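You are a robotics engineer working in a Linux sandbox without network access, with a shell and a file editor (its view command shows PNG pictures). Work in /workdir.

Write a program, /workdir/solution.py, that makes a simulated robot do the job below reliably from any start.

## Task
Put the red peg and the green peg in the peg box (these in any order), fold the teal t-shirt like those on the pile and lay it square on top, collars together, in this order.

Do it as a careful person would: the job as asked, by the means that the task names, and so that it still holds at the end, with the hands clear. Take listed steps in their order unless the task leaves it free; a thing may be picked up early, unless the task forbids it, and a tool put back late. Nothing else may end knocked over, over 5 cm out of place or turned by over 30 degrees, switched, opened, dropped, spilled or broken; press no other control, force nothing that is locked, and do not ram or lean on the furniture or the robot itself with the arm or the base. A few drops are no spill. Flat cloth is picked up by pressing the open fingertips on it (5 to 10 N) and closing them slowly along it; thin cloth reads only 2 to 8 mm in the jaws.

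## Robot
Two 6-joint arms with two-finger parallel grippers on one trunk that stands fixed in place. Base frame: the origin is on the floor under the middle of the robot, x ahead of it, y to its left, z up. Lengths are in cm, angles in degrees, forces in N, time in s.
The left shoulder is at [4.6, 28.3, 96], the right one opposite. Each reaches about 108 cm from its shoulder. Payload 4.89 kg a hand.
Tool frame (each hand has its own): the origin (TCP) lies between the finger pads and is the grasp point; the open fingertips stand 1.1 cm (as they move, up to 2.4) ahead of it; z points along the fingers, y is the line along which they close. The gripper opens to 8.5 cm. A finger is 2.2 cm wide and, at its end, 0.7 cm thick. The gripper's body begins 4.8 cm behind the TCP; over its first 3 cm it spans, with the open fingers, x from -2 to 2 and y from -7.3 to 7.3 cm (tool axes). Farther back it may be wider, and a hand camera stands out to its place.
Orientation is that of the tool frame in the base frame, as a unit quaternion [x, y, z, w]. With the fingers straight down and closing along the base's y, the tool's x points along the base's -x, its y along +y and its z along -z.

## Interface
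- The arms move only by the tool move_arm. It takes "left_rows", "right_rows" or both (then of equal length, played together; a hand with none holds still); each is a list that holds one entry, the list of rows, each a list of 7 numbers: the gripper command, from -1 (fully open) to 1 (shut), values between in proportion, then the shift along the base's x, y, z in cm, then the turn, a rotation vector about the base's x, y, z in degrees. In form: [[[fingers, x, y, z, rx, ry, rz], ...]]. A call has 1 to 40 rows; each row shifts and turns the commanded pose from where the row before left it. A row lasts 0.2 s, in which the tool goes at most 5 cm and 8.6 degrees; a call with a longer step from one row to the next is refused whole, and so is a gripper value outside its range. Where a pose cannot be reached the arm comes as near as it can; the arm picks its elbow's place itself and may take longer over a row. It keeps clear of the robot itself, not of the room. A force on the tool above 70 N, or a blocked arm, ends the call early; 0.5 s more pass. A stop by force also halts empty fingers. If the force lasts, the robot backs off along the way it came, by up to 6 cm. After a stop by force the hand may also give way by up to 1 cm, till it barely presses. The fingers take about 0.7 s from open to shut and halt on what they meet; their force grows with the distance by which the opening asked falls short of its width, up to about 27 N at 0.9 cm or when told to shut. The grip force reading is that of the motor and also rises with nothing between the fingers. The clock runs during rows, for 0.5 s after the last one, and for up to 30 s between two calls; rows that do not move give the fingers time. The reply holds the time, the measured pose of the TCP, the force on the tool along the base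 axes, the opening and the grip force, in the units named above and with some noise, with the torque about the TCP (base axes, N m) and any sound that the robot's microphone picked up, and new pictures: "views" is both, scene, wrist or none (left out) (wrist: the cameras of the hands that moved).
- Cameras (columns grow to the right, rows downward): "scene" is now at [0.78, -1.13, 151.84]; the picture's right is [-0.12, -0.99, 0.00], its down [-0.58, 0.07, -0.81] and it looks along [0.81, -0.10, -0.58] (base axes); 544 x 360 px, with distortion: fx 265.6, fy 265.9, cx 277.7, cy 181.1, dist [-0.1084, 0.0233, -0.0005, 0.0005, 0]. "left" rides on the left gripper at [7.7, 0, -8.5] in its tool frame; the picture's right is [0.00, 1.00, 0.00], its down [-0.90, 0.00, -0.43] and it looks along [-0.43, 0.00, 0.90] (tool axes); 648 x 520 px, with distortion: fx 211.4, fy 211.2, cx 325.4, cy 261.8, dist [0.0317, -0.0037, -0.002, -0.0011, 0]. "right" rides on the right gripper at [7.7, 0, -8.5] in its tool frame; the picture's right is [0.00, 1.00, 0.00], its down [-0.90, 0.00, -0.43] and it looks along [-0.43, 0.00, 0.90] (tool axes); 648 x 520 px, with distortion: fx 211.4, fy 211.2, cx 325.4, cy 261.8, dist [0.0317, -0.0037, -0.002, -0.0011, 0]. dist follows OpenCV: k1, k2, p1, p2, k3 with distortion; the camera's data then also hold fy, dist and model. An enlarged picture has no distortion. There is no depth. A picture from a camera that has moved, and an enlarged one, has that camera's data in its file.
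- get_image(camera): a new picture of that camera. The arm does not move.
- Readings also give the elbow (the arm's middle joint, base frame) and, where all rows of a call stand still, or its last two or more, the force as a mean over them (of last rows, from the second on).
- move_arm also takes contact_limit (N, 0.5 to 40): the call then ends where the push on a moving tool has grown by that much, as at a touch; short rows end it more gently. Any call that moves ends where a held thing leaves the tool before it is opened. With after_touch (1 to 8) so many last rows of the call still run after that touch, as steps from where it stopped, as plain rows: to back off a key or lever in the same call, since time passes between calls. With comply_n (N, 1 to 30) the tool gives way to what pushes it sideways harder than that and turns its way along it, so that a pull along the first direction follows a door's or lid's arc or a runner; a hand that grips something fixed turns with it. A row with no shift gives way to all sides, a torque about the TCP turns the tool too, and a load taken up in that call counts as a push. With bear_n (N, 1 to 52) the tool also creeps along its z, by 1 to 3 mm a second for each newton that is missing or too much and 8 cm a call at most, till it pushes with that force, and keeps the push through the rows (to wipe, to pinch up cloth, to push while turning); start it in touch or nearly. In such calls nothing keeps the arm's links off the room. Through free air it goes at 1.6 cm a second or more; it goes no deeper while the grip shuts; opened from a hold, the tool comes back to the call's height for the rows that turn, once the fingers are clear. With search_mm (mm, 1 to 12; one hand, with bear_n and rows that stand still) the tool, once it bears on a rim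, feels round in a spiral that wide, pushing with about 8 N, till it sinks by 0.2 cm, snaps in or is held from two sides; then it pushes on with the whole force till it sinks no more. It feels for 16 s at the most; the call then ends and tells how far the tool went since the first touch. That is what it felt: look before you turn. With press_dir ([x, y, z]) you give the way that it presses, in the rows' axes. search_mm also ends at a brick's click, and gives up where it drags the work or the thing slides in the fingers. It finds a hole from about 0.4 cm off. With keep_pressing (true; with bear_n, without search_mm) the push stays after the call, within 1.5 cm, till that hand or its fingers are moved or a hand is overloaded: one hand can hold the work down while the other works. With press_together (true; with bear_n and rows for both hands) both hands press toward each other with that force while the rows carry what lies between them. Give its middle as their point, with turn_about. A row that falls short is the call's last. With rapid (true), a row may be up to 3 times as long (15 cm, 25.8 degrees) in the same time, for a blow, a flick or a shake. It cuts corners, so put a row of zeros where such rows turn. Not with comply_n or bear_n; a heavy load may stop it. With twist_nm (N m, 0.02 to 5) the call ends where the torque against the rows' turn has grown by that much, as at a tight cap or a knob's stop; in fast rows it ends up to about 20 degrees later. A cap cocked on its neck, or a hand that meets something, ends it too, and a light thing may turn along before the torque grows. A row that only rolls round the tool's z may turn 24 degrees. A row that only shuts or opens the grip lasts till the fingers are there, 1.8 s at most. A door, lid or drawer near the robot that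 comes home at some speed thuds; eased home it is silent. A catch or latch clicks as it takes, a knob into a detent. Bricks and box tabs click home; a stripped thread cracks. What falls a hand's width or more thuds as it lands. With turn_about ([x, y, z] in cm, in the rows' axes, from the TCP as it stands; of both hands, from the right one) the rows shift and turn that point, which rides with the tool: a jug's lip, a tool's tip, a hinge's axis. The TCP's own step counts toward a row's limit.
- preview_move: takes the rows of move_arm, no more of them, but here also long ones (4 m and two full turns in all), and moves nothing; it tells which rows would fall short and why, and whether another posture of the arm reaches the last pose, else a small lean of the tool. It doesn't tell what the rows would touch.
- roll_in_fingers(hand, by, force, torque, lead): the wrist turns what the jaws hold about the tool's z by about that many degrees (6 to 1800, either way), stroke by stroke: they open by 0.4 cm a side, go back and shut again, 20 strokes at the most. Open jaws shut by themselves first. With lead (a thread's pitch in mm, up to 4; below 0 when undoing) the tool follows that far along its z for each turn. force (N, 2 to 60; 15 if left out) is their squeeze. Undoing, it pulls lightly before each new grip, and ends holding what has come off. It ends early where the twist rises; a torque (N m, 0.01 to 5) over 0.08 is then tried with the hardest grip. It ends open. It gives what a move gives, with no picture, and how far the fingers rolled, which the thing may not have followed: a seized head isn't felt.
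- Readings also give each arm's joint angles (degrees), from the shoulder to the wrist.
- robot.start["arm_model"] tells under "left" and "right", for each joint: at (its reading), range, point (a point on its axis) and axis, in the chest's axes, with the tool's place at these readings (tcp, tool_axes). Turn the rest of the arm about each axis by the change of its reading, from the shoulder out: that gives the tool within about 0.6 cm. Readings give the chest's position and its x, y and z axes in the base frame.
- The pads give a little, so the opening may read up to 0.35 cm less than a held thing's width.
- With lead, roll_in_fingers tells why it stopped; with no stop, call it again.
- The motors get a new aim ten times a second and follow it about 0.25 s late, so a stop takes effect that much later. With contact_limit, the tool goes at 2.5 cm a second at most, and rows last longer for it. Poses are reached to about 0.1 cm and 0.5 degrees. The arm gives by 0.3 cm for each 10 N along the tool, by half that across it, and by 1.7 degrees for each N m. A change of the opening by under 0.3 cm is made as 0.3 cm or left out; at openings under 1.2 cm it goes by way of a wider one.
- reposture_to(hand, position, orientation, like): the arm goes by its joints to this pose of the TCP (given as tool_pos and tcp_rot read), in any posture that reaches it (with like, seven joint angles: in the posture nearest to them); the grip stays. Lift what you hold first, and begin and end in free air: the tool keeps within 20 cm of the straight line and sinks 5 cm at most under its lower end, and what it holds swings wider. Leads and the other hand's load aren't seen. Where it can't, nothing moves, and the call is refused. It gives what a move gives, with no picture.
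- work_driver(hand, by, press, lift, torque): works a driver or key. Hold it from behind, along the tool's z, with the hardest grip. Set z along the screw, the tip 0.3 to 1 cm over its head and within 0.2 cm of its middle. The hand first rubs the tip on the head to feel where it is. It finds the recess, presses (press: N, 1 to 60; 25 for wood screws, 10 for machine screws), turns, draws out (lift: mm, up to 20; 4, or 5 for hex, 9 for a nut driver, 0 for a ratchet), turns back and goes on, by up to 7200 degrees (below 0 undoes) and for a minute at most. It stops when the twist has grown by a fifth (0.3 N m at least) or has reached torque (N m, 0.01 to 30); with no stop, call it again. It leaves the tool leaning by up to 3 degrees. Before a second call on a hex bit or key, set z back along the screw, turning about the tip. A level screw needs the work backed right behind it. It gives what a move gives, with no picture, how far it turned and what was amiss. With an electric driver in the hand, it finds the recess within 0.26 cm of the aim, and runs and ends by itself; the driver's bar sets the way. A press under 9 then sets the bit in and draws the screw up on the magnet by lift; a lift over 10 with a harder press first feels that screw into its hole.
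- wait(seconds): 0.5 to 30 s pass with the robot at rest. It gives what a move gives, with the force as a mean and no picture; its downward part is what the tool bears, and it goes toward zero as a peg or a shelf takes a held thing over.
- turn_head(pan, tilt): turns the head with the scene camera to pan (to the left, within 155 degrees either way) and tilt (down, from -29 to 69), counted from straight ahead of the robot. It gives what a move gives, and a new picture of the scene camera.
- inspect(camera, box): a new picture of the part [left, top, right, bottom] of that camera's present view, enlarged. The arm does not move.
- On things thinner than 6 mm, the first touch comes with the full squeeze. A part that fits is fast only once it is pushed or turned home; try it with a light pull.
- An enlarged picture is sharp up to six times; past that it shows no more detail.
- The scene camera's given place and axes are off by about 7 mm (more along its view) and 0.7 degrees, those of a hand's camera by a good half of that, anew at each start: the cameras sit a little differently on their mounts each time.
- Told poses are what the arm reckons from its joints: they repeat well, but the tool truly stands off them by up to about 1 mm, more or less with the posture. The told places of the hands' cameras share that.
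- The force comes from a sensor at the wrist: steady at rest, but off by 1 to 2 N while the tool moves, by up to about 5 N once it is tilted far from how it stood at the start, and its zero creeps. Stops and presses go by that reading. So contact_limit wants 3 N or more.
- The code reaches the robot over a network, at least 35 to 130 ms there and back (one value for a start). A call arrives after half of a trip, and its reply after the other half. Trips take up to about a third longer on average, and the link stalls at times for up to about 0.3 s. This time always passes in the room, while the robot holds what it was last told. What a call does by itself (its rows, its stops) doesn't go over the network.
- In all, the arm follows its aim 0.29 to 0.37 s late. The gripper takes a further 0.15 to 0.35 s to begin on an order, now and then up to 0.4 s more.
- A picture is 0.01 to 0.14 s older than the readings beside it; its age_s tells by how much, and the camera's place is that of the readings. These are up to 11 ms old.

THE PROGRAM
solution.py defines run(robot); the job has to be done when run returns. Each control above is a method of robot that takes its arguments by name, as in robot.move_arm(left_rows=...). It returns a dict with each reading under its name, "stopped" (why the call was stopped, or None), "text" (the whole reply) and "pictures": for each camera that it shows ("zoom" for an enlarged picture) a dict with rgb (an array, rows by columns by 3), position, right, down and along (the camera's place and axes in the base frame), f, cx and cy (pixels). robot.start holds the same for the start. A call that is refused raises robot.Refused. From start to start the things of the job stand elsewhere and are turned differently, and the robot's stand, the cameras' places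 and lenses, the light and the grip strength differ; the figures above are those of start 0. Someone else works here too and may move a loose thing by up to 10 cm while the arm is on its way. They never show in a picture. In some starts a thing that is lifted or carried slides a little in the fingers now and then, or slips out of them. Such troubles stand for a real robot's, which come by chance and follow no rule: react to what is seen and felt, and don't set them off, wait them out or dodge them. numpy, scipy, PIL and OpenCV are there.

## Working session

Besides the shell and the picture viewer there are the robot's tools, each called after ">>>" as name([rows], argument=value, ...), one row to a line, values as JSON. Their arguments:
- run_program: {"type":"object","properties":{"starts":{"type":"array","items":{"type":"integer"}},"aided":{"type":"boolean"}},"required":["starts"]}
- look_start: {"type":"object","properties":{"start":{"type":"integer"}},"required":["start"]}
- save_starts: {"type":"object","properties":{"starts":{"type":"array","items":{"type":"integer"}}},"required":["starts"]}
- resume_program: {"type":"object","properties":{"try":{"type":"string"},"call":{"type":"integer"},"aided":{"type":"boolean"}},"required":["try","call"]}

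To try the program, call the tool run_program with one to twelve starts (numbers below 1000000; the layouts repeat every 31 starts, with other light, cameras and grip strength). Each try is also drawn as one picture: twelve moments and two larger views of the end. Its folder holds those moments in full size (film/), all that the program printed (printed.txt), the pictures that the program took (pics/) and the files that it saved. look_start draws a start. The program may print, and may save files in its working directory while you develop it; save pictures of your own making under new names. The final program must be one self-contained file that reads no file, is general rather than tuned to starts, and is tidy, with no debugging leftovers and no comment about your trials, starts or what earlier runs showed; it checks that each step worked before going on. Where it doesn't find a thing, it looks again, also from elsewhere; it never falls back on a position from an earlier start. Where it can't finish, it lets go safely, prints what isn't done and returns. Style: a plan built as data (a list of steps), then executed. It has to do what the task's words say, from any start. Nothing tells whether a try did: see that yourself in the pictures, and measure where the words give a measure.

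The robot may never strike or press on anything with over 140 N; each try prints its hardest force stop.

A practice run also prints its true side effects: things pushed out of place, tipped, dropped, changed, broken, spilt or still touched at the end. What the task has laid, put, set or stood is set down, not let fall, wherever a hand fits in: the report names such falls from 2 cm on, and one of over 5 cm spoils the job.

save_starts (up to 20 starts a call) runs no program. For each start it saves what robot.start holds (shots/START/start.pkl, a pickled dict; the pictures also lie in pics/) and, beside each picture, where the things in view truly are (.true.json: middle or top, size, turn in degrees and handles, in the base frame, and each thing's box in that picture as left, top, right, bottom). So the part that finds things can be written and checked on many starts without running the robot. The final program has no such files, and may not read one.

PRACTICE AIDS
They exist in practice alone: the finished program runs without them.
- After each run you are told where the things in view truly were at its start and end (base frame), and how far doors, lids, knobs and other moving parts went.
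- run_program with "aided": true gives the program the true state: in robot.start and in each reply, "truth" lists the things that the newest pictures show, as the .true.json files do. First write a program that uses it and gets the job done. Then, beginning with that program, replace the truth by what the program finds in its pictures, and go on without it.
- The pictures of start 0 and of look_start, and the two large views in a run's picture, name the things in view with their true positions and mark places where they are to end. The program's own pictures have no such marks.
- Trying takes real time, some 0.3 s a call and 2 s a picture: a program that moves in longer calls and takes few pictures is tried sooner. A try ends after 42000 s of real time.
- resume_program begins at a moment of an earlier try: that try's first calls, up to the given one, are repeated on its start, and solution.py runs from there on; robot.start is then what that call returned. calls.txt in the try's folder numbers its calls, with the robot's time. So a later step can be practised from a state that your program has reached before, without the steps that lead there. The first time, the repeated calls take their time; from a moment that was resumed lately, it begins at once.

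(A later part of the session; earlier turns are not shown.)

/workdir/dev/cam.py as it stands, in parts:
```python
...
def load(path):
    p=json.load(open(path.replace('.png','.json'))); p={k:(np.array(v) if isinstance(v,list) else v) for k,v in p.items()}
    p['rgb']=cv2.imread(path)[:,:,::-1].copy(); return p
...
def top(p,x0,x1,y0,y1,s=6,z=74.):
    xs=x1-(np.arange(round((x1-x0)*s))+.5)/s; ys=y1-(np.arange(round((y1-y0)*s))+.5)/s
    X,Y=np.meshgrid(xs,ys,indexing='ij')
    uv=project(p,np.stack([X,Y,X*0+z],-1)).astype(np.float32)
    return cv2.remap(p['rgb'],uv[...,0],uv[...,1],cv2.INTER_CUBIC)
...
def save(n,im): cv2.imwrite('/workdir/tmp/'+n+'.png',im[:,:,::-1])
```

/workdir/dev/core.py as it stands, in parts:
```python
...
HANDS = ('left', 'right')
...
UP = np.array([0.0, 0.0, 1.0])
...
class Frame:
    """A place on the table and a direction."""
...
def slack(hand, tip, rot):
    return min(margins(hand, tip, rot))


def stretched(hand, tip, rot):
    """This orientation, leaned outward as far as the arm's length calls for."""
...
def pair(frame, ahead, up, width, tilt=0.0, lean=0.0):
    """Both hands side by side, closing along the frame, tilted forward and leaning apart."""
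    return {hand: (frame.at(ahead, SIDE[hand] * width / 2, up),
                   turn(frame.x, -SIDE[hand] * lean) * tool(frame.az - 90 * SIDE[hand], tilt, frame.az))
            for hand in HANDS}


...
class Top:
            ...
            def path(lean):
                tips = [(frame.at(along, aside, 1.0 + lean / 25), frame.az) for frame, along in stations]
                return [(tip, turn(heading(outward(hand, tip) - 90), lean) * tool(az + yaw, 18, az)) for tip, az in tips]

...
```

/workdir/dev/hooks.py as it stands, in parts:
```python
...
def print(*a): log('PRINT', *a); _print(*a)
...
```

```bash
cd /workdir/dev; cut -c1-175 ../runs/012_start4/log.txt | grep -v "PIC.*find"; cat sheet.py tv.py
```

```text
start 4 13
STEP look over the table call 0
2 PIC 002_glance scene t2.9
3 PIC 003_glance scene t4.1
5 PIC 005_survey right t0.0
7 feel_table.touch n36 t13.3 r48 l[64.2,2.5,76.4] F[-0.0,1.0,2.0] o3.24 stopped in row 20 (left hand): the force on the tool changed by as much as was asked; the commanded  
   touch 74.13
   table F([57.8,-4.4],0) [-67.2,63.8] 74.13
STEP put the red peg in the box call 7
   see box R([84.7,28.5],72,11.4x13.5) err [-0.7,-0.0] -0 tilt 0 z 75.7
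   see red F([73.1,16.6],-135) err [-0.5,0.1] -0 tilt 0 z 74.8
13 PIC 013_take_peg left t0.0
   see red F([73.7,16.1],45) err [0.1,-0.4] 0 tilt 0 z 74.8
14 stow_peg.take_peg n1 t20.7 r76 l[73.8,16.1,80.0] F[-0.0,0.0,0.0] o4.60  
15 stow_peg.take_peg n7 t22.8 r84 l[73.7,16.1,76.6] F[-0.0,0.0,0.0] o4.60  
16 stow_peg.take_peg n3 t24.2 r89 l[73.7,16.1,76.9] F[0.0,0.0,-0.0] o1.44  
17 stow_peg.carry_peg n10 t26.9 r101 l[85.6,28.8,85.6] F[-0.0,-1.0,0.0] o1.44  
18 PIC 018_carry_peg left t0.0
   see box R([84.8,28.4],72,11.8x13.7) err [-0.6,-0.1] -0 tilt 0 z 75.7
19 stow_peg.carry_peg n1 t28.0 r108 l[85.4,30.4,82.3] F[0.0,0.0,0.0] o1.44  
20 stow_peg.carry_peg n11 t30.9 r121 l[85.4,30.4,77.3] F[0.0,1.0,0.0] o1.44  
21 stow_peg.carry_peg n4 t32.5 r126 l[85.4,30.4,85.2] F[-0.0,0.0,-1.0] o2.92  
   see box R([84.7,28.4],72,11.5x13.5) err [-0.7,-0.1] -0 tilt 0 z 75.7
   see red F([85.2,30.0],162) err [-0.4,-0.2] -0 tilt 0 z 75.2
STEP put the green peg in the box call 25
   see box R([84.7,28.4],72,11.4x13.5) err [-0.7,-0.1] 0 tilt 0 z 75.7
   see green F([71.6,-25.5],138) err [-0.3,-0.1] 0 tilt 0 z 74.8
31 PIC 031_take_peg left t0.0
   see green F([71.9,-25.6],137) err [-0.0,-0.2] -1 tilt 0 z 74.8
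32 stow_peg.take_peg n1 t43.6 r166 l[71.2,-25.1,80.2] F[0.0,0.0,0.0] o4.64  
33 stow_peg.take_peg n8 t46.0 r172 l[71.7,-25.4,76.6] F[-0.0,0.0,0.0] o4.64  
34 stow_peg.take_peg n3 t47.4 r177 l[71.6,-25.4,77.0] F[0.0,0.0,-0.0] o1.44  
35 stow_peg.carry_peg n15 t51.1 r191 l[85.3,28.8,85.5] F[-0.0,-0.0,-1.0] o1.44  
36 PIC 036_carry_peg left t0.0
   see box R([84.7,28.5],72,11.8x13.9) err [-0.7,-0.0] 0 tilt 0 z 75.7
37 stow_peg.carry_peg n1 t52.2 r197 l[83.8,26.6,82.5] F[0.0,0.0,0.0] o1.44  
38 stow_peg.carry_peg n11 t55.1 r209 l[83.8,26.6,77.4] F[-0.0,0.0,0.0] o1.44  
39 stow_peg.carry_peg n4 t56.7 r214 l[83.8,26.6,85.4] F[-0.0,0.0,-0.0] o2.88  
   see box R([84.7,28.4],72,11.4x13.5) err [-0.7,-0.0] -0 tilt 0 z 75.7
   see green F([83.7,26.2],161) err [-0.2,-0.2] 0 tilt 0 z 75.2
STEP make room for folding call 43
   see box R([84.7,28.4],72,11.5x13.5) err [-0.7,-0.0] -0 tilt 0 z 75.7
   see pile R([78.2,-43.7],2,23.1x21.4) err [-0.5,-0.0] -1 tilt 0 z 79.2
   lane F([57.8,-6.4],0) 5.27 (24.09,21.97)
STEP spread the shirt face down call 47
49 PIC 049_lay_diagonal right t0.0 [[76.0,-6.1,74.6],[78.5,-1.5,74.2],[82.4,-7.2,74.1],[81.3,10.8,74.7]] [85.4,0.0,74.2] 82.1
51 take_corner.pinch n8 t76.8 r522 l[79.9,9.5,76.7] F[-0.0,-0.0,2.0] o0.24  
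52 spread.lay_diagonal n29 t83.3 r714 l[72.7,15.7,111.5] F[-0.0,-0.0,-0.0] o0.24  
53 ZOOM [[74.2,15.7,74.5],[76.6,-8.3,74.2],[75.3,-11.3,74.1],[73.3,14.5,109.8]] [77.9,12.3,82.0] 110.7
55 PIC 055_lay_diagonal right t0.0 [[74.2,15.7,74.5],[76.6,-8.3,74.2],[75.3,-11.3,74.1],[73.3,14.5,109.8]] [77.9,12.2,82.0] 110.6
57 take_corner.pinch n8 t90.7 r940 r[75.1,-11.2,76.9] F[0.0,2.0,6.0] o0.36  
58 spread.lay_diagonal n19 t95.2 r1105 l[59.6,19.0,113.5] F[-0.0,-5.0,0.0] o0.24 r[59.7,-31.8,113.1] F[1.0,5.0,-0.0] o0.36  
59 ZOOM [[59.6,4.6,79.9],[59.1,-26.5,81.2],[61.8,-32.9,110.6],[59.6,17.5,111.8]] [61.2,-7.1,99.6] 113.0
60 spread.lay_diagonal n19 t99.9 r1307 l[90.8,16.9,78.1] F[-1.0,0.0,0.0] o0.24 r[93.9,-24.4,78.7] F[-0.0,-0.0,0.0] o0.36  
61 ZOOM [[61.9,1.4,74.5],[70.7,-32.2,75.2],[95.6,-26.4,77.8],[90.8,15.5,76.4]] [85.1,-8.3,74.2] 78.6
62 spread.lay_diagonal n3 t102.0 r1382 l[90.8,16.9,77.8] F[-0.0,0.0,1.0] o4.56 r[93.9,-24.4,78.3] F[0.0,0.0,1.0] o4.56  
63 ZOOM [[61.9,1.4,74.5],[70.7,-32.2,75.2],[97.8,-26.2,77.9],[92.3,15.8,76.2]] [85.1,-8.3,74.2] 78.9
   fit (F([100.1,-18.6],-176),0.64)
PRINT spread the shirt face down: the shoulders do not lie free
66 let_go n3 t106.9 r1451 l[45.0,52.0,107.2] F[-0.0,0.0,-0.0] o4.52 r[65.4,-6.5,114.2] F[-1.0,0.0,-0.0] o4.48  
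67 ZOOM [[61.9,1.4,74.5],[70.7,-32.2,75.2],[99.3,-27.4,76.7],[92.3,15.8,76.2]] [85.1,-8.3,74.2] 79.2
STEP push the pile back call 67
STEP put the box back call 67
STEP take the hands clear call 67
PRINT Not done: spread the shirt face down; fold its sides in; fold it in half; bring the pile within reach; lay the shirt on the pile
import sys
from cam import *
# usage: sheet.py run starts names [w]
run=sys.argv[1]; starts=sys.argv[2].split(','); names=sys.argv[3].split(','); W=int(sys.argv[4]) if len(sys.argv)>4 else 300; H=int(W*.8); rows=[]
for s in starts:
    r=[]
    for n in names:
        try: im=cv2.resize(pickle.load(open(f'../runs/{run}_start{s}/{n}.pkl','rb'))['rgb'],(W,H),interpolation=cv2.INTER_AREA)
        except Exception: im=np.zeros((H,W,3),np.uint8)
        im=im.copy(); cv2.putText(im,s+' '+n,(2,12),0,.45,(255,255,0),1); r.append(im)
    rows.append(np.hstack(r))
save('a',np.vstack(rows))
import sys
from cam import *
# usage: tv.py run starts names x0 x1 y0 y1 [s]
run=sys.argv[1]; starts=sys.argv[2].split(','); names=sys.argv[3].split(','); b=list(map(float,sys.argv[4:8])); s=int(sys.argv[8]) if len(sys.argv)>8 else 6; rows=[]
for st in starts:
    r=[]
    for n in names:
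        try: im=grid(top(pickle.load(open(f'../runs/{run}_start{st}/{n}.pkl','rb')),*b,s=s,z=74.5),*b,s=s)
        except Exception as e: im=np.zeros((int((b[1]-b[0])*s),int((b[3]-b[2])*s),3),np.uint8)
        cv2.putText(im,st+' '+n,(25,24),0,.45,(0,0,0),1); r.append(im)
    rows.append(np.hstack(r))
save('a',np.vstack(rows))
```

```bash
cd /workdir/dev; cat > sh2.py <<'E'
import sys,glob,re,os
from cam import *
# usage: sh2.py run starts regex first last [w]   (k-th pictures whose names match)
run=sys.argv[1]; starts=sys.argv[2].split(','); rx=sys.argv[3]; ks=eval('['+sys.argv[4].replace(':','*range(',1).replace(':',',')+(')' if ':' in sys.argv[4] else '')+']') if sys.argv[4][0]==':' else eval('['+sys.argv[4]+']'); W=int(sys.argv[5]) if len(sys.argv)>5 else 300; H=int(W*.8); tiles=[]
for s in starts:
    fs=[f for f in sorted(glob.glob(f'../runs/{run}_start{s}/*.pkl')) if re.search(rx,os.path.basename(f))]
    for k in ks:
        try: im=cv2.resize(pickle.load(open(fs[k],'rb'))['rgb'],(W,H),interpolation=cv2.INTER_AREA); n=os.path.basename(fs[k])[:-4]
        except Exception: im=np.zeros((H,W,3),np.uint8); n=''
        im=im.copy(); cv2.putText(im,s+' '+n,(2,12),0,.42,(255,255,0),1); tiles.append(im)
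C=int(sys.argv[6]) if len(sys.argv)>6 else len(ks); tiles+=[tiles[0]*0]*(-len(tiles)%C)
save('a',np.vstack([np.hstack(tiles[i:i+C]) for i in range(0,len(tiles),C)]))
E
python3 sh2.py 012 4,0,11,2,5,9 'lay_diag|collar' 1,2,3,4,6 290
```

```text
(no output)
```

View /workdir/tmp/a.png

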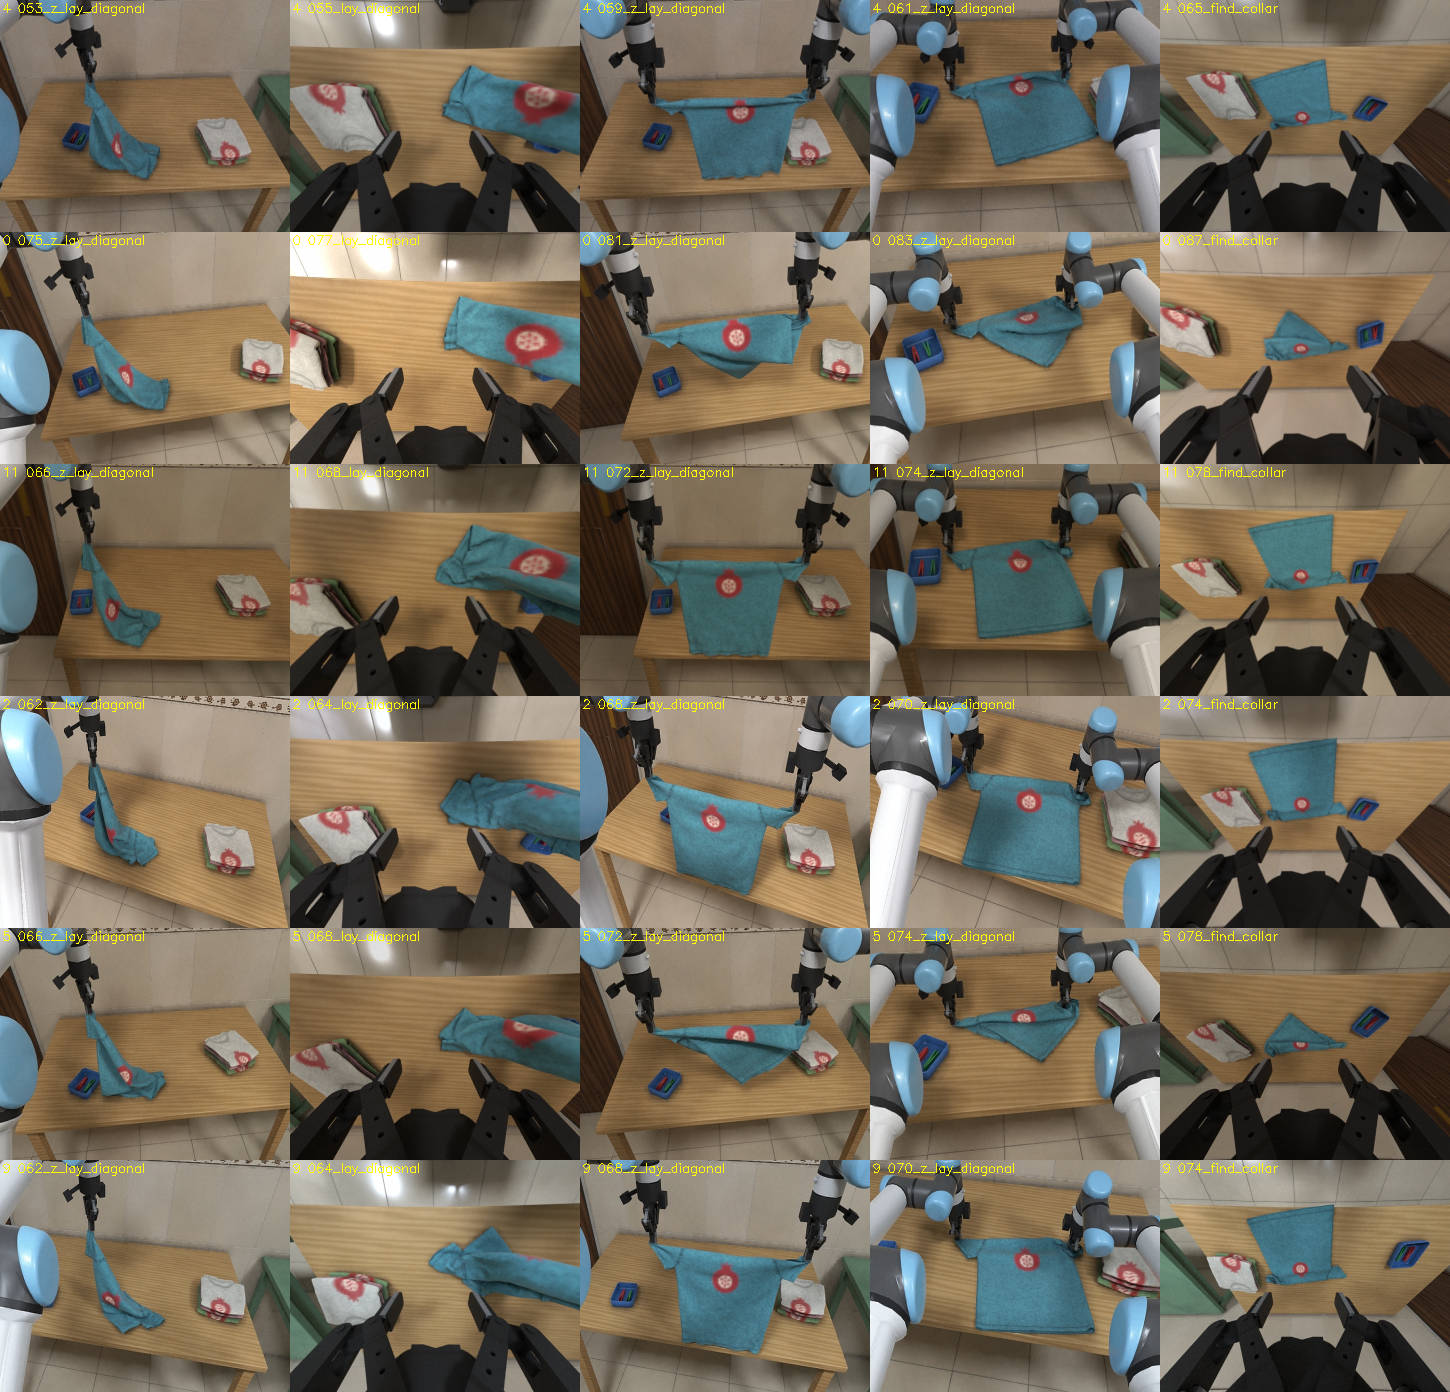

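```bash
cd /workdir/dev; for s in 4 0 11 2 5 9; do echo == $s; grep -A16 "STEP spread" ../runs/012_start$s/log.txt | grep -E "ZOOM|pinch" | head -4 | cut -c1-150; done; grep -n "def \|lowest\|hang" e5.py | head -30; sed -n 1,45p e5.py; ls ../runs/009_start128 | head -40
```

```text
== 4
51 take_corner.pinch n8 t76.8 r522 l[79.9,9.5,76.7] F[-0.0,-0.0,2.0] o0.24  
53 ZOOM [[74.2,15.7,74.5],[76.6,-8.3,74.2],[75.3,-11.3,74.1],[73.3,14.5,109.8]] [77.9,12.3,82.0] 110.7
57 take_corner.pinch n8 t90.7 r940 r[75.1,-11.2,76.9] F[0.0,2.0,6.0] o0.36  
59 ZOOM [[59.6,4.6,79.9],[59.1,-26.5,81.2],[61.8,-32.9,110.6],[59.6,17.5,111.8]] [61.2,-7.1,99.6] 113.0
== 0
73 take_corner.pinch n8 t109.3 r559 l[90.2,0.2,76.8] F[0.0,-0.0,0.0] o0.23  
75 ZOOM [[88.8,16.9,74.8],[84.2,-4.0,74.2],[83.5,-2.9,74.6],[83.4,23.3,109.1]] [86.5,21.1,81.3] 110.2
79 take_corner.pinch n8 t124.0 r1007 r[84.6,-2.6,77.0] F[-0.0,1.0,6.0] o0.41  
81 ZOOM [[77.2,-1.0,87.9],[71.5,-22.4,108.5],[70.2,-24.8,110.8],[69.9,26.3,111.0]] [73.5,0.6,100.9] 113.1
== 11
64 take_corner.pinch n8 t94.6 r518 l[84.8,-16.2,76.8] F[-0.0,1.0,2.0] o0.25  
66 ZOOM [[78.0,4.5,74.8],[78.7,-9.2,74.4],[83.7,-11.9,74.3],[79.3,18.5,108.9]] [84.9,13.1,82.4] 110.0
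70 take_corner.pinch n8 t108.0 r883 r[81.0,-11.6,76.6] F[0.0,1.0,3.0] o0.28  
72 ZOOM [[62.5,10.3,77.1],[61.3,-22.5,77.2],[66.0,-28.2,111.6],[66.5,21.4,110.8]] [67.8,-4.3,100.0] 112.5
== 2
60 take_corner.pinch n8 t83.9 r475 l[80.6,39.1,76.8] F[-1.0,-2.0,7.0] o0.29  
62 ZOOM [[73.2,40.9,74.2],[80.5,20.9,74.1],[77.1,14.5,75.2],[73.6,42.6,109.1]] [81.4,39.6,83.0] 110.2
66 take_corner.pinch n8 t99.4 r938 r[75.7,15.0,76.6] F[-1.0,0.0,4.0] o0.23  
68 ZOOM [[58.5,37.9,75.3],[59.0,5.8,75.5],[60.4,-2.4,111.4],[60.4,45.8,111.3]] [64.1,21.9,99.6] 112.4
== 5
64 take_corner.pinch n8 t95.8 r592 l[85.0,4.2,76.6] F[0.0,-0.0,3.0] o0.31  
66 ZOOM [[77.6,18.8,74.2],[82.6,-6.4,74.2],[82.6,-8.1,74.6],[78.8,17.9,108.8]] [82.0,15.7,82.5] 110.1
70 take_corner.pinch n8 t114.5 r1232 r[79.6,-8.9,77.0] F[1.0,4.0,10.0] o0.83  
72 ZOOM [[67.0,-7.2,87.3],[67.2,-28.0,107.1],[68.4,-29.0,103.0],[65.0,20.9,110.9]] [66.5,-2.1,97.6] 112.2
== 9
60 take_corner.pinch n8 t85.7 r533 l[90.8,28.6,76.7] F[-0.0,-1.0,4.0] o0.20  
62 ZOOM [[83.6,12.9,74.8],[88.0,3.8,74.1],[84.4,-8.8,74.7],[83.5,24.6,108.1]] [87.5,16.8,81.8] 109.6
66 take_corner.pinch n8 t101.0 r926 r[82.9,-7.7,76.7] F[-1.0,0.0,5.0] o0.32  
68 ZOOM [[68.1,17.4,75.3],[67.8,-14.7,75.6],[70.5,-21.8,111.1],[70.6,27.8,110.3]] [73.4,1.9,99.6] 112.1
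5:def P(u,v,h): return A(X0+u,YC+v,74+h)
6:def at(p,h): return A(p[0],p[1],74+h)
7:def pinch(b,spots,w=3.5,h=0.05,tag='pinch'):
12:def yawfor(h,F,d):
15:def flatR(h,F,d):
17:def park(h): return (P(-4,42*SIDE[h],36),ori(-45*SIDE[h]),4)
18:def look(b,name,u=8,h='right'):
23:def both(u,h,L,t=None,v=0,out=0):
30:def fling(b,L,hang,xmax,uend):
31:    xs=[-12,-10,-24,-39,-27,-14,-2,-4,-1,0,0,0]; zs=[44,43,42,42,51,45,42,48,34,20,14,5]; k=hang/41
33:    b.path(dict(keys[0],step=6),dict(n=4),tag='ready'); b.snap('ready%d'%hang,box=[100,0,450,280])
34:    b.path(*keys[1:],tag='fling'); b.snap('flung%d'%hang,box=[150,60,400,260])
36:def run(robot):
68:    b.path({k:(at(b.F(k),10),) for k in HANDS},both(12,32,L,0,out=out),both(8,45,L,0,out=out),dict(n=4),tag='hang'); b.snap('hang',box=[130,20,420,280])
77:    def fold(h,p,mirror,w=3.2,name=''):
122:    hang=23-hold; F=b.F(h); c=head(pile['yaw']+90); pa=ang(c); Q=at(pile['centre'],6.2)+c*11.7
123:    b.path({h:(F+UP*6+d*1,)},{h:(F+d*12+UP*(hang+9),ori(y,20,a))},dict(n=2),tag='up'); b.snap('carry',box=[150,40,420,280])
127:    b.path(T(-1.5,hang+4,35),dict(n=4),tag='pile'); b.snap('hover',box=[250,40,500,260])
128:    b.path(dict(T(-1.2,hang+0.5,35),n=2),dict(T(3,hang-2.5,38),step=2.5),dict(T(hang-4,5,55),step=3),dict(T(hang,1.8,65 if C['bite'] else 50),step=2),dict(n=1),tag='place'); b.snap('placed',box=[290,90,470,240])
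FS=[248.3, 311.0, 292.2, 276.9, 288.0, 249.4]
CFG=[dict(F=1,s=10.6,order='hc',bite=1),dict(F=1,s=13.5,order='ch',bite=0),dict(F=1,s=16.5,order='hc',bite=1),dict(F=1,s=20,order='ch',bite=0),
     dict(F=0,s=13.5,order='hc',bite=1,half='collar'),dict(F=0,s=17,order='ch',bite=0,half='hem1')]
X0,YC=57,-5.5
def P(u,v,h): return A(X0+u,YC+v,74+h)
def at(p,h): return A(p[0],p[1],74+h)
def pinch(b,spots,w=3.5,h=0.05,tag='pinch'):
    hi={k:(at(p,7),R,w) for k,(p,R) in spots.items()}
    lo={k:(at(p,h+1.1*abs(R.as_matrix()[2,0])),R,w) for k,(p,R) in spots.items()}
    b.path(dict({k:(at(b.F(k),max(b.F(k)[2]-74,7)),) for k in spots}),dict(hi,step=10),{k:(v[0]+UP*1.3,) for k,v in lo.items()},tag='above')
    b.path(dict(lo,n=2),dict(n=1),dict({k:(None,None,0) for k in spots},n=4),dict(n=1),tag=tag)
def yawfor(h,F,d):
    y=ang(d)-90; r=radial(h,F)-10*SIDE[h]
    return r+(y-r+90)%180-90
def flatR(h,F,d):
    y=yawfor(h,F,d); return lean(h,F,y,az=y,most=34)
def park(h): return (P(-4,42*SIDE[h],36),ori(-45*SIDE[h]),4)
def look(b,name,u=8,h='right'):
    b.path({k:(at(b.F(k),max(b.F(k)[2]-74,16)),) for k in HANDS},dict({k:park(k) for k in HANDS},step=12),tag='park')
    b.snap(name+'s',box=[170,90,380,260])
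    b.path({h:(P(u,0,36),ori(0,12,0),8.5),'step':12},dict(n=1),tag='look'); p=b.snap(name,cam=h)
    b.path({h:park(h),'step':12}); return p
def both(u,h,L,t=None,v=0,out=0):
    d={}
    for k in HANDS:
        F=P(u,v+SIDE[k]*L/2,h); R=lean(k,F,-90*SIDE[k],az=0) if t is None else ori(-90*SIDE[k],t,0)
        d[k]=(F,Rot.from_euler('x',-out*SIDE[k],degrees=True)*R)
    return d
OPEN=dict(left=(None,None,4),right=(None,None,4))
def fling(b,L,hang,xmax,uend):
    xs=[-12,-10,-24,-39,-27,-14,-2,-4,-1,0,0,0]; zs=[44,43,42,42,51,45,42,48,34,20,14,5]; k=hang/41
    keys=[dict(both(xmax-X0+x*min(k+.1,1),max(z*k,5),L,25),step=14.9) for x,z in zip(xs,zs)]
    b.path(dict(keys[0],step=6),dict(n=4),tag='ready'); b.snap('ready%d'%hang,box=[100,0,450,280])
    b.path(*keys[1:],tag='fling'); b.snap('flung%d'%hang,box=[150,60,400,260])
    b.path(both(uend+4,4,L,10),both(uend,1,L,10),dict(OPEN,n=2),dict(n=2),both(uend-3,8,L,10),tag='back')
def run(robot):
    b=Bot(robot); V=variant(robot,FS); C=CFG[V]; print('variant',V); log(C)
    S2=np.array(thing(robot.start,'teal t-shirt')['own_corners'][3])
    pile=dict(centre=[78.7,-43.7,79.2],yaw=-87)
    robot.turn_head(pan=-3,tilt=42); b.calls+=1
    pegs_truth(b); look(b,'heap',u=10,h='left')
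    H='right' if C['F'] else 'left'; G=OTHER[H]
    p=S2+A(0,-1,0); pinch(b,{H:(p,flatR(H,p,A(0,1,0)))})
    top_=P(14,-2*SIDE[G],67); az=-40*SIDE[G]; Rg=ori(az,70,az); z=Rg.apply(UP)
    pre=at(top_,16)-z*20
calls.txt
carry.pkl
dlaid.pkl
dlaids.pkl
film
film.png
final.pkl
finals.pkl
flat.pkl
flats.pkl
flung30.pkl
flung38.pkl
h0.pkl
h1.pkl
h2.pkl
h3.pkl
hang.pkl
heap.pkl
heaps.pkl
hover.pkl
log.txt
mid.pkl
packet.pkl
packets.pkl
pics
placed.pkl
prebite.pkl
printed.txt
ready30.pkl
ready38.pkl
side_c.pkl
side_cs.pkl
side_h.pkl
side_hs.pkl
solution.py
```

```bash
cd /workdir/dev; python3 - <<'E'
from cam import *
import glob
tiles=[]
for s in (4,0,11,2,5,9):
    fs=[f for f in sorted(glob.glob(f'../runs/012_start{s}/*_lay_diagonal.pkl')) if '_z_' not in f]
    p=pickle.load(open(fs[1],'rb')); t=[t for t in p['truth'] if 'teal' in t['name']][0]; c=np.array(t['own_corners']); m=c[2]
    b=(round(m[0])-14,round(m[0])+12,round(m[1])-6,round(m[1])+22); S=15
    im=top(p,*b,s=S,z=75).copy()
    for i,q in enumerate(c[:3]): cv2.putText(im,'ab'[i] if i<2 else 'S',(int((b[3]-q[1])*S)-4,int((b[1]-q[0])*S)+4),0,.6,(255,255,0),2)
    tiles.append(im)
save('a',np.vstack([np.hstack(tiles[:3]),np.hstack(tiles[3:])]))
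E
```

```text
(no output)
```

View /workdir/tmp/a.png

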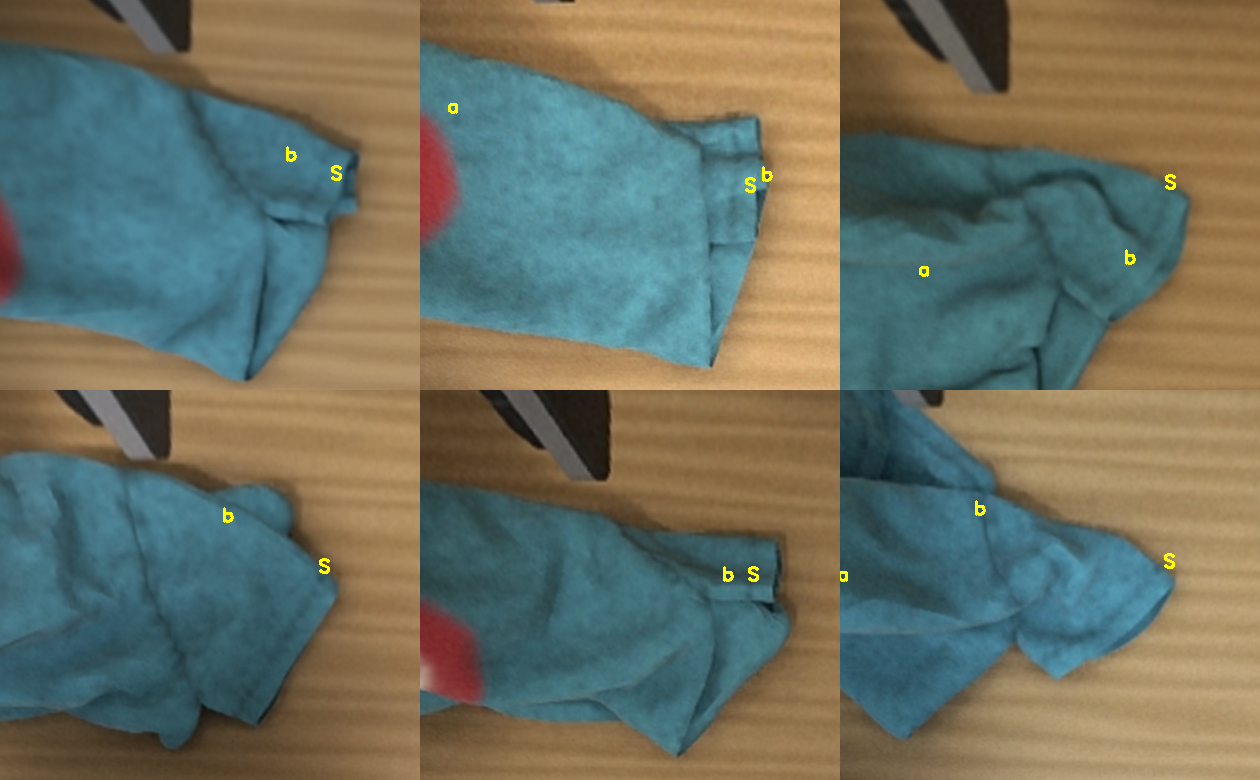

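```bash
cd /workdir/dev; sed -n 44,68p e5.py; for s in 4 35 66 97 128 159; do echo == $s; grep -n -A7 "h0" ../runs/009_start$s/log.txt | cut -c1-210 | head -9 | grep -E "h0|h1|h2"; done; python3 sheet.py 009 128,159,4 h0,h1,h2,h3,dlaid 290
```

```text
    top_=P(14,-2*SIDE[G],67); az=-40*SIDE[G]; Rg=ori(az,70,az); z=Rg.apply(UP)
    pre=at(top_,16)-z*20
    b.path({H:(at(b.F(H),20)+A(-3,-4,0),),G:(pre-z*6+UP*10,ori(az,40,az),8.5),'step':7},{H:(top_,lean(H,top_,-60*SIDE[H],need=3)),G:(pre+head(az+90*SIDE[G])*-8,Rg),'step':7},dict(n=5),tag='lift')
    b.snap('h0',box=[110,20,440,300]); b.snap('h1',cam=G)
    b.path({G:(pre+z*6,)},tag='pre'); b.snap('h2',cam=G); b.snap('h3',box=[110,20,440,300])
    oc=np.array(b.tr['own_corners']); q=oc[np.argmin(oc[:2,2])]; g=q+UP*2.4
    b.path({G:(g-z*7,)},{G:(g+z*1.8,)},dict(n=1),{G:(g+z*2.8,None,0),'n':3},dict(n=1),tag='grab')
    L=51
    if C['F']:
        b.path(both(8,42,L-12,0),both(0,36,L,0),dict(n=2),tag='spread'); b.snap('diag',box=[100,20,450,300])
        e=both(30,2.5,L-5,v=1); e['left']=(e['left'][0]+UP*4,e['left'][1])
        b.path(both(-6,30,L,0),both(-4,16,L,0),both(6,8,L,0,v=2),both(24,6,L,v=3),e,dict(OPEN,n=2),dict(n=2),{k:(v[0]+A(2,0,10),) for k,v in e.items()},tag='lay')
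    else:
        b.path(both(8,42,L-12,0),both(8,38,L,0),dict(n=2),tag='spread')
        fling(b,L,30,92,4)
    pic=look(b,'dlaid'); o,a,c=fit_collar(pic,P(20,0,0)); nk=np.array(b.tr['neck']); err=(o+head(a)*2-nk)[:2]; log('fit',rnd(o),round(a),round(c,2),rnd(err))
    if np.linalg.norm(err)>3:
        d=np.array(b.tr['own_corners'][2])-nk; a=ang(d)+71*(-1 if C['F'] else 1)*(1 if C['F'] else -1); o=nk-2*head(a); log('truthfit',a)
    et=head(a); es=head(a+90); s=C['s']; w=3.2
    pts=sorted([o+k*s*es+(edge_t(s)+0.8)*et for k in (1,-1)],key=lambda p:-p[1]); sp={}
    for k,p in zip(HANDS,pts):
        y=(a+90)%180-90-90*SIDE[k]; sp[k]=(p,ori(y,10 if s<12 else 0,y))
    pinch(b,sp,w=w,tag='shoulders'); th=edge_t(s)+2.4; L=2*s+0.5; out=8 if s<12 else 0
    mid=(b.F('left')+b.F('right'))/2
    b.path({k:(at(b.F(k),10),) for k in HANDS},both(12,32,L,0,out=out),both(8,45,L,0,out=out),dict(n=4),tag='hang'); b.snap('hang',box=[130,20,420,280])
== 4
13:   h0 [[65.5, -7.6, 101.5], [66.3, -5.6, 85.4], [68.8, -1.0, 90.6], [70.8, -8.0, 141.1]] [63.9, -9.9, 116.5] 141.8
14-   h1 [[65.3, -7.9, 101.5], [66.0, -6.6, 85.4], [68.7, -1.8, 90.5], [70.8, -8.0, 141.1]] [63.7, -10.0, 116.5] 141.8
16-   h2 [[66.1, -6.6, 101.4], [67.6, -5.6, 85.3], [71.0, -1.4, 90.4], [70.7, -8.0, 141.1]] [63.8, -8.5, 116.3] 141.8
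== 35
13:   h0 [[72.9, -8.0, 101.2], [69.1, -9.3, 84.8], [74.0, -2.6, 89.0], [70.9, -7.8, 140.9]] [65.3, -1.7, 114.1] 141.7
14-   h1 [[73.4, -8.4, 101.2], [68.7, -11.7, 84.7], [74.5, -4.4, 88.9], [70.9, -7.8, 140.9]] [66.4, -1.8, 113.9] 141.7
16-   h2 [[73.8, -8.9, 101.2], [68.5, -11.0, 84.7], [75.8, -4.7, 88.9], [70.9, -7.8, 140.9]] [67.0, -1.2, 113.9] 141.7
== 66
13:   h0 [[66.2, -4.8, 101.4], [68.7, -3.9, 85.1], [73.2, -1.9, 89.7], [70.7, -7.9, 141.2]] [64.5, -4.1, 115.3] 142.0
14-   h1 [[66.0, -4.7, 101.4], [68.4, -3.6, 85.1], [72.8, -1.6, 89.8], [70.7, -7.9, 141.2]] [64.3, -4.1, 115.4] 142.0
16-   h2 [[65.5, -5.9, 101.4], [67.5, -4.6, 85.1], [71.7, -1.9, 89.7], [70.7, -7.9, 141.2]] [63.9, -5.4, 115.4] 142.0
== 97
13:   h0 [[74.2, -7.8, 101.4], [67.2, -8.4, 84.9], [75.2, -2.1, 89.1], [70.9, -7.8, 140.9]] [64.4, -2.3, 114.4] 141.8
14-   h1 [[73.9, -7.9, 101.4], [67.3, -7.8, 84.9], [75.1, -1.7, 89.2], [70.9, -7.8, 140.9]] [64.3, -2.2, 114.5] 141.8
16-   h2 [[74.2, -7.5, 101.4], [68.1, -9.7, 84.8], [74.6, -1.9, 89.1], [70.9, -7.8, 140.9]] [64.0, -2.9, 114.4] 141.8
== 128
13:   h0 [[69.1, -2.9, 101.2], [73.0, -1.8, 84.6], [70.3, -8.2, 88.9], [71.0, -3.5, 141.2]] [75.5, -9.4, 113.9] 141.7
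14-   h1 [[69.2, -3.0, 101.1], [72.9, -1.1, 84.6], [70.7, -7.9, 88.9], [71.0, -3.5, 141.2]] [75.5, -9.1, 113.9] 141.7
16-   h2 [[69.2, -2.9, 101.1], [72.4, -0.5, 84.5], [71.6, -7.6, 88.9], [71.0, -3.5, 141.2]] [74.8, -9.3, 113.8] 141.7
== 159
13:   h0 [[66.6, -4.0, 101.3], [73.4, 3.6, 84.7], [67.5, -7.1, 88.9], [70.9, -3.5, 141.2]] [78.6, -5.3, 114.3] 141.7
14-   h1 [[65.8, -4.9, 101.5], [73.3, 2.2, 84.6], [66.8, -8.5, 89.0], [70.9, -3.5, 141.2]] [78.2, -6.5, 114.2] 141.7
16-   h2 [[67.4, -5.1, 101.2], [72.2, -1.2, 84.6], [70.7, -10.2, 89.1], [70.9, -3.5, 141.2]] [79.2, -2.6, 114.5] 141.7
```

View /workdir/tmp/a.png

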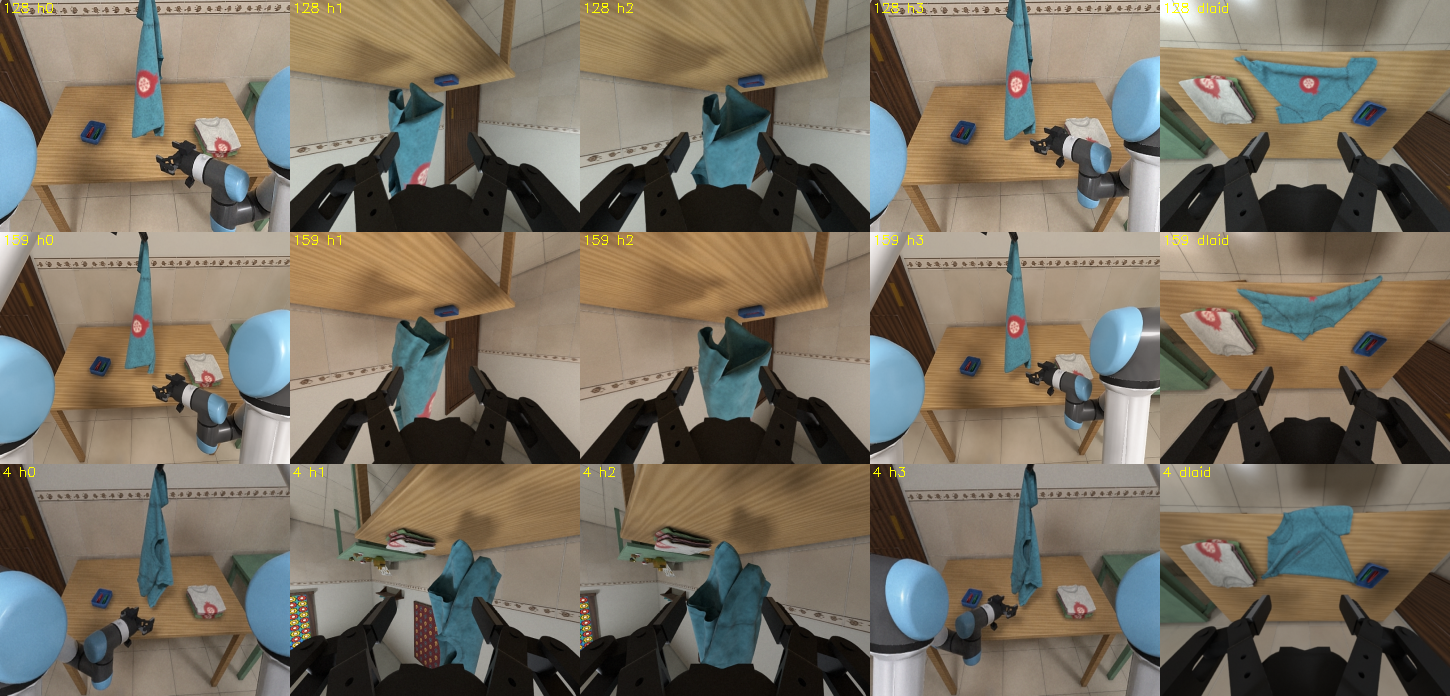

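```bash
cd /workdir/dev; python3 - <<'E'
from core import *
for x0,yw in ((67.5,2),(67.5,8),(62.5,-5),(62.5,13),(57.5,-6),(57.5,22)):
    L=Frame((x0,yw,74),0); out=[]
    for u in (38,42,44,46,48):
        r=[]
        for h in HANDS:
            tip,rot=pair(L,u,4,31)[h]; R=stretched(h,tip,rot); t=np.degrees(np.arccos(-R.apply(UP)[2])); r.append('%d%s'%(t,'' if slack(h,tip,R)>0.5 else '!'))
        out.append('u%d:%s'%(u,'/'.join(r)))
    print(x0,yw,*out)
E
python3 sheet.py 009 128,97,35 hang,flat,side_h,side_c,packet 290
```

```text
67.5 2 u38:25/28 u42:38/44 u44:50/0! u46:0!/0! u48:0!/0!
67.5 8 u38:22/35 u42:34/0! u44:42/0! u46:0!/0! u48:0!/0!
62.5 -5 u38:18/11 u42:28/21 u44:35/27 u46:42/32 u48:0!/40
62.5 13 u38:8/26 u42:17/38 u44:22/48 u46:28/0! u48:36/0!
57.5 -6 u38:9/0 u42:16/9 u44:21/13 u46:26/18 u48:32/23
57.5 22 u38:0/24 u42:4/35 u44:8/43 u46:13/57 u48:18/0!
```

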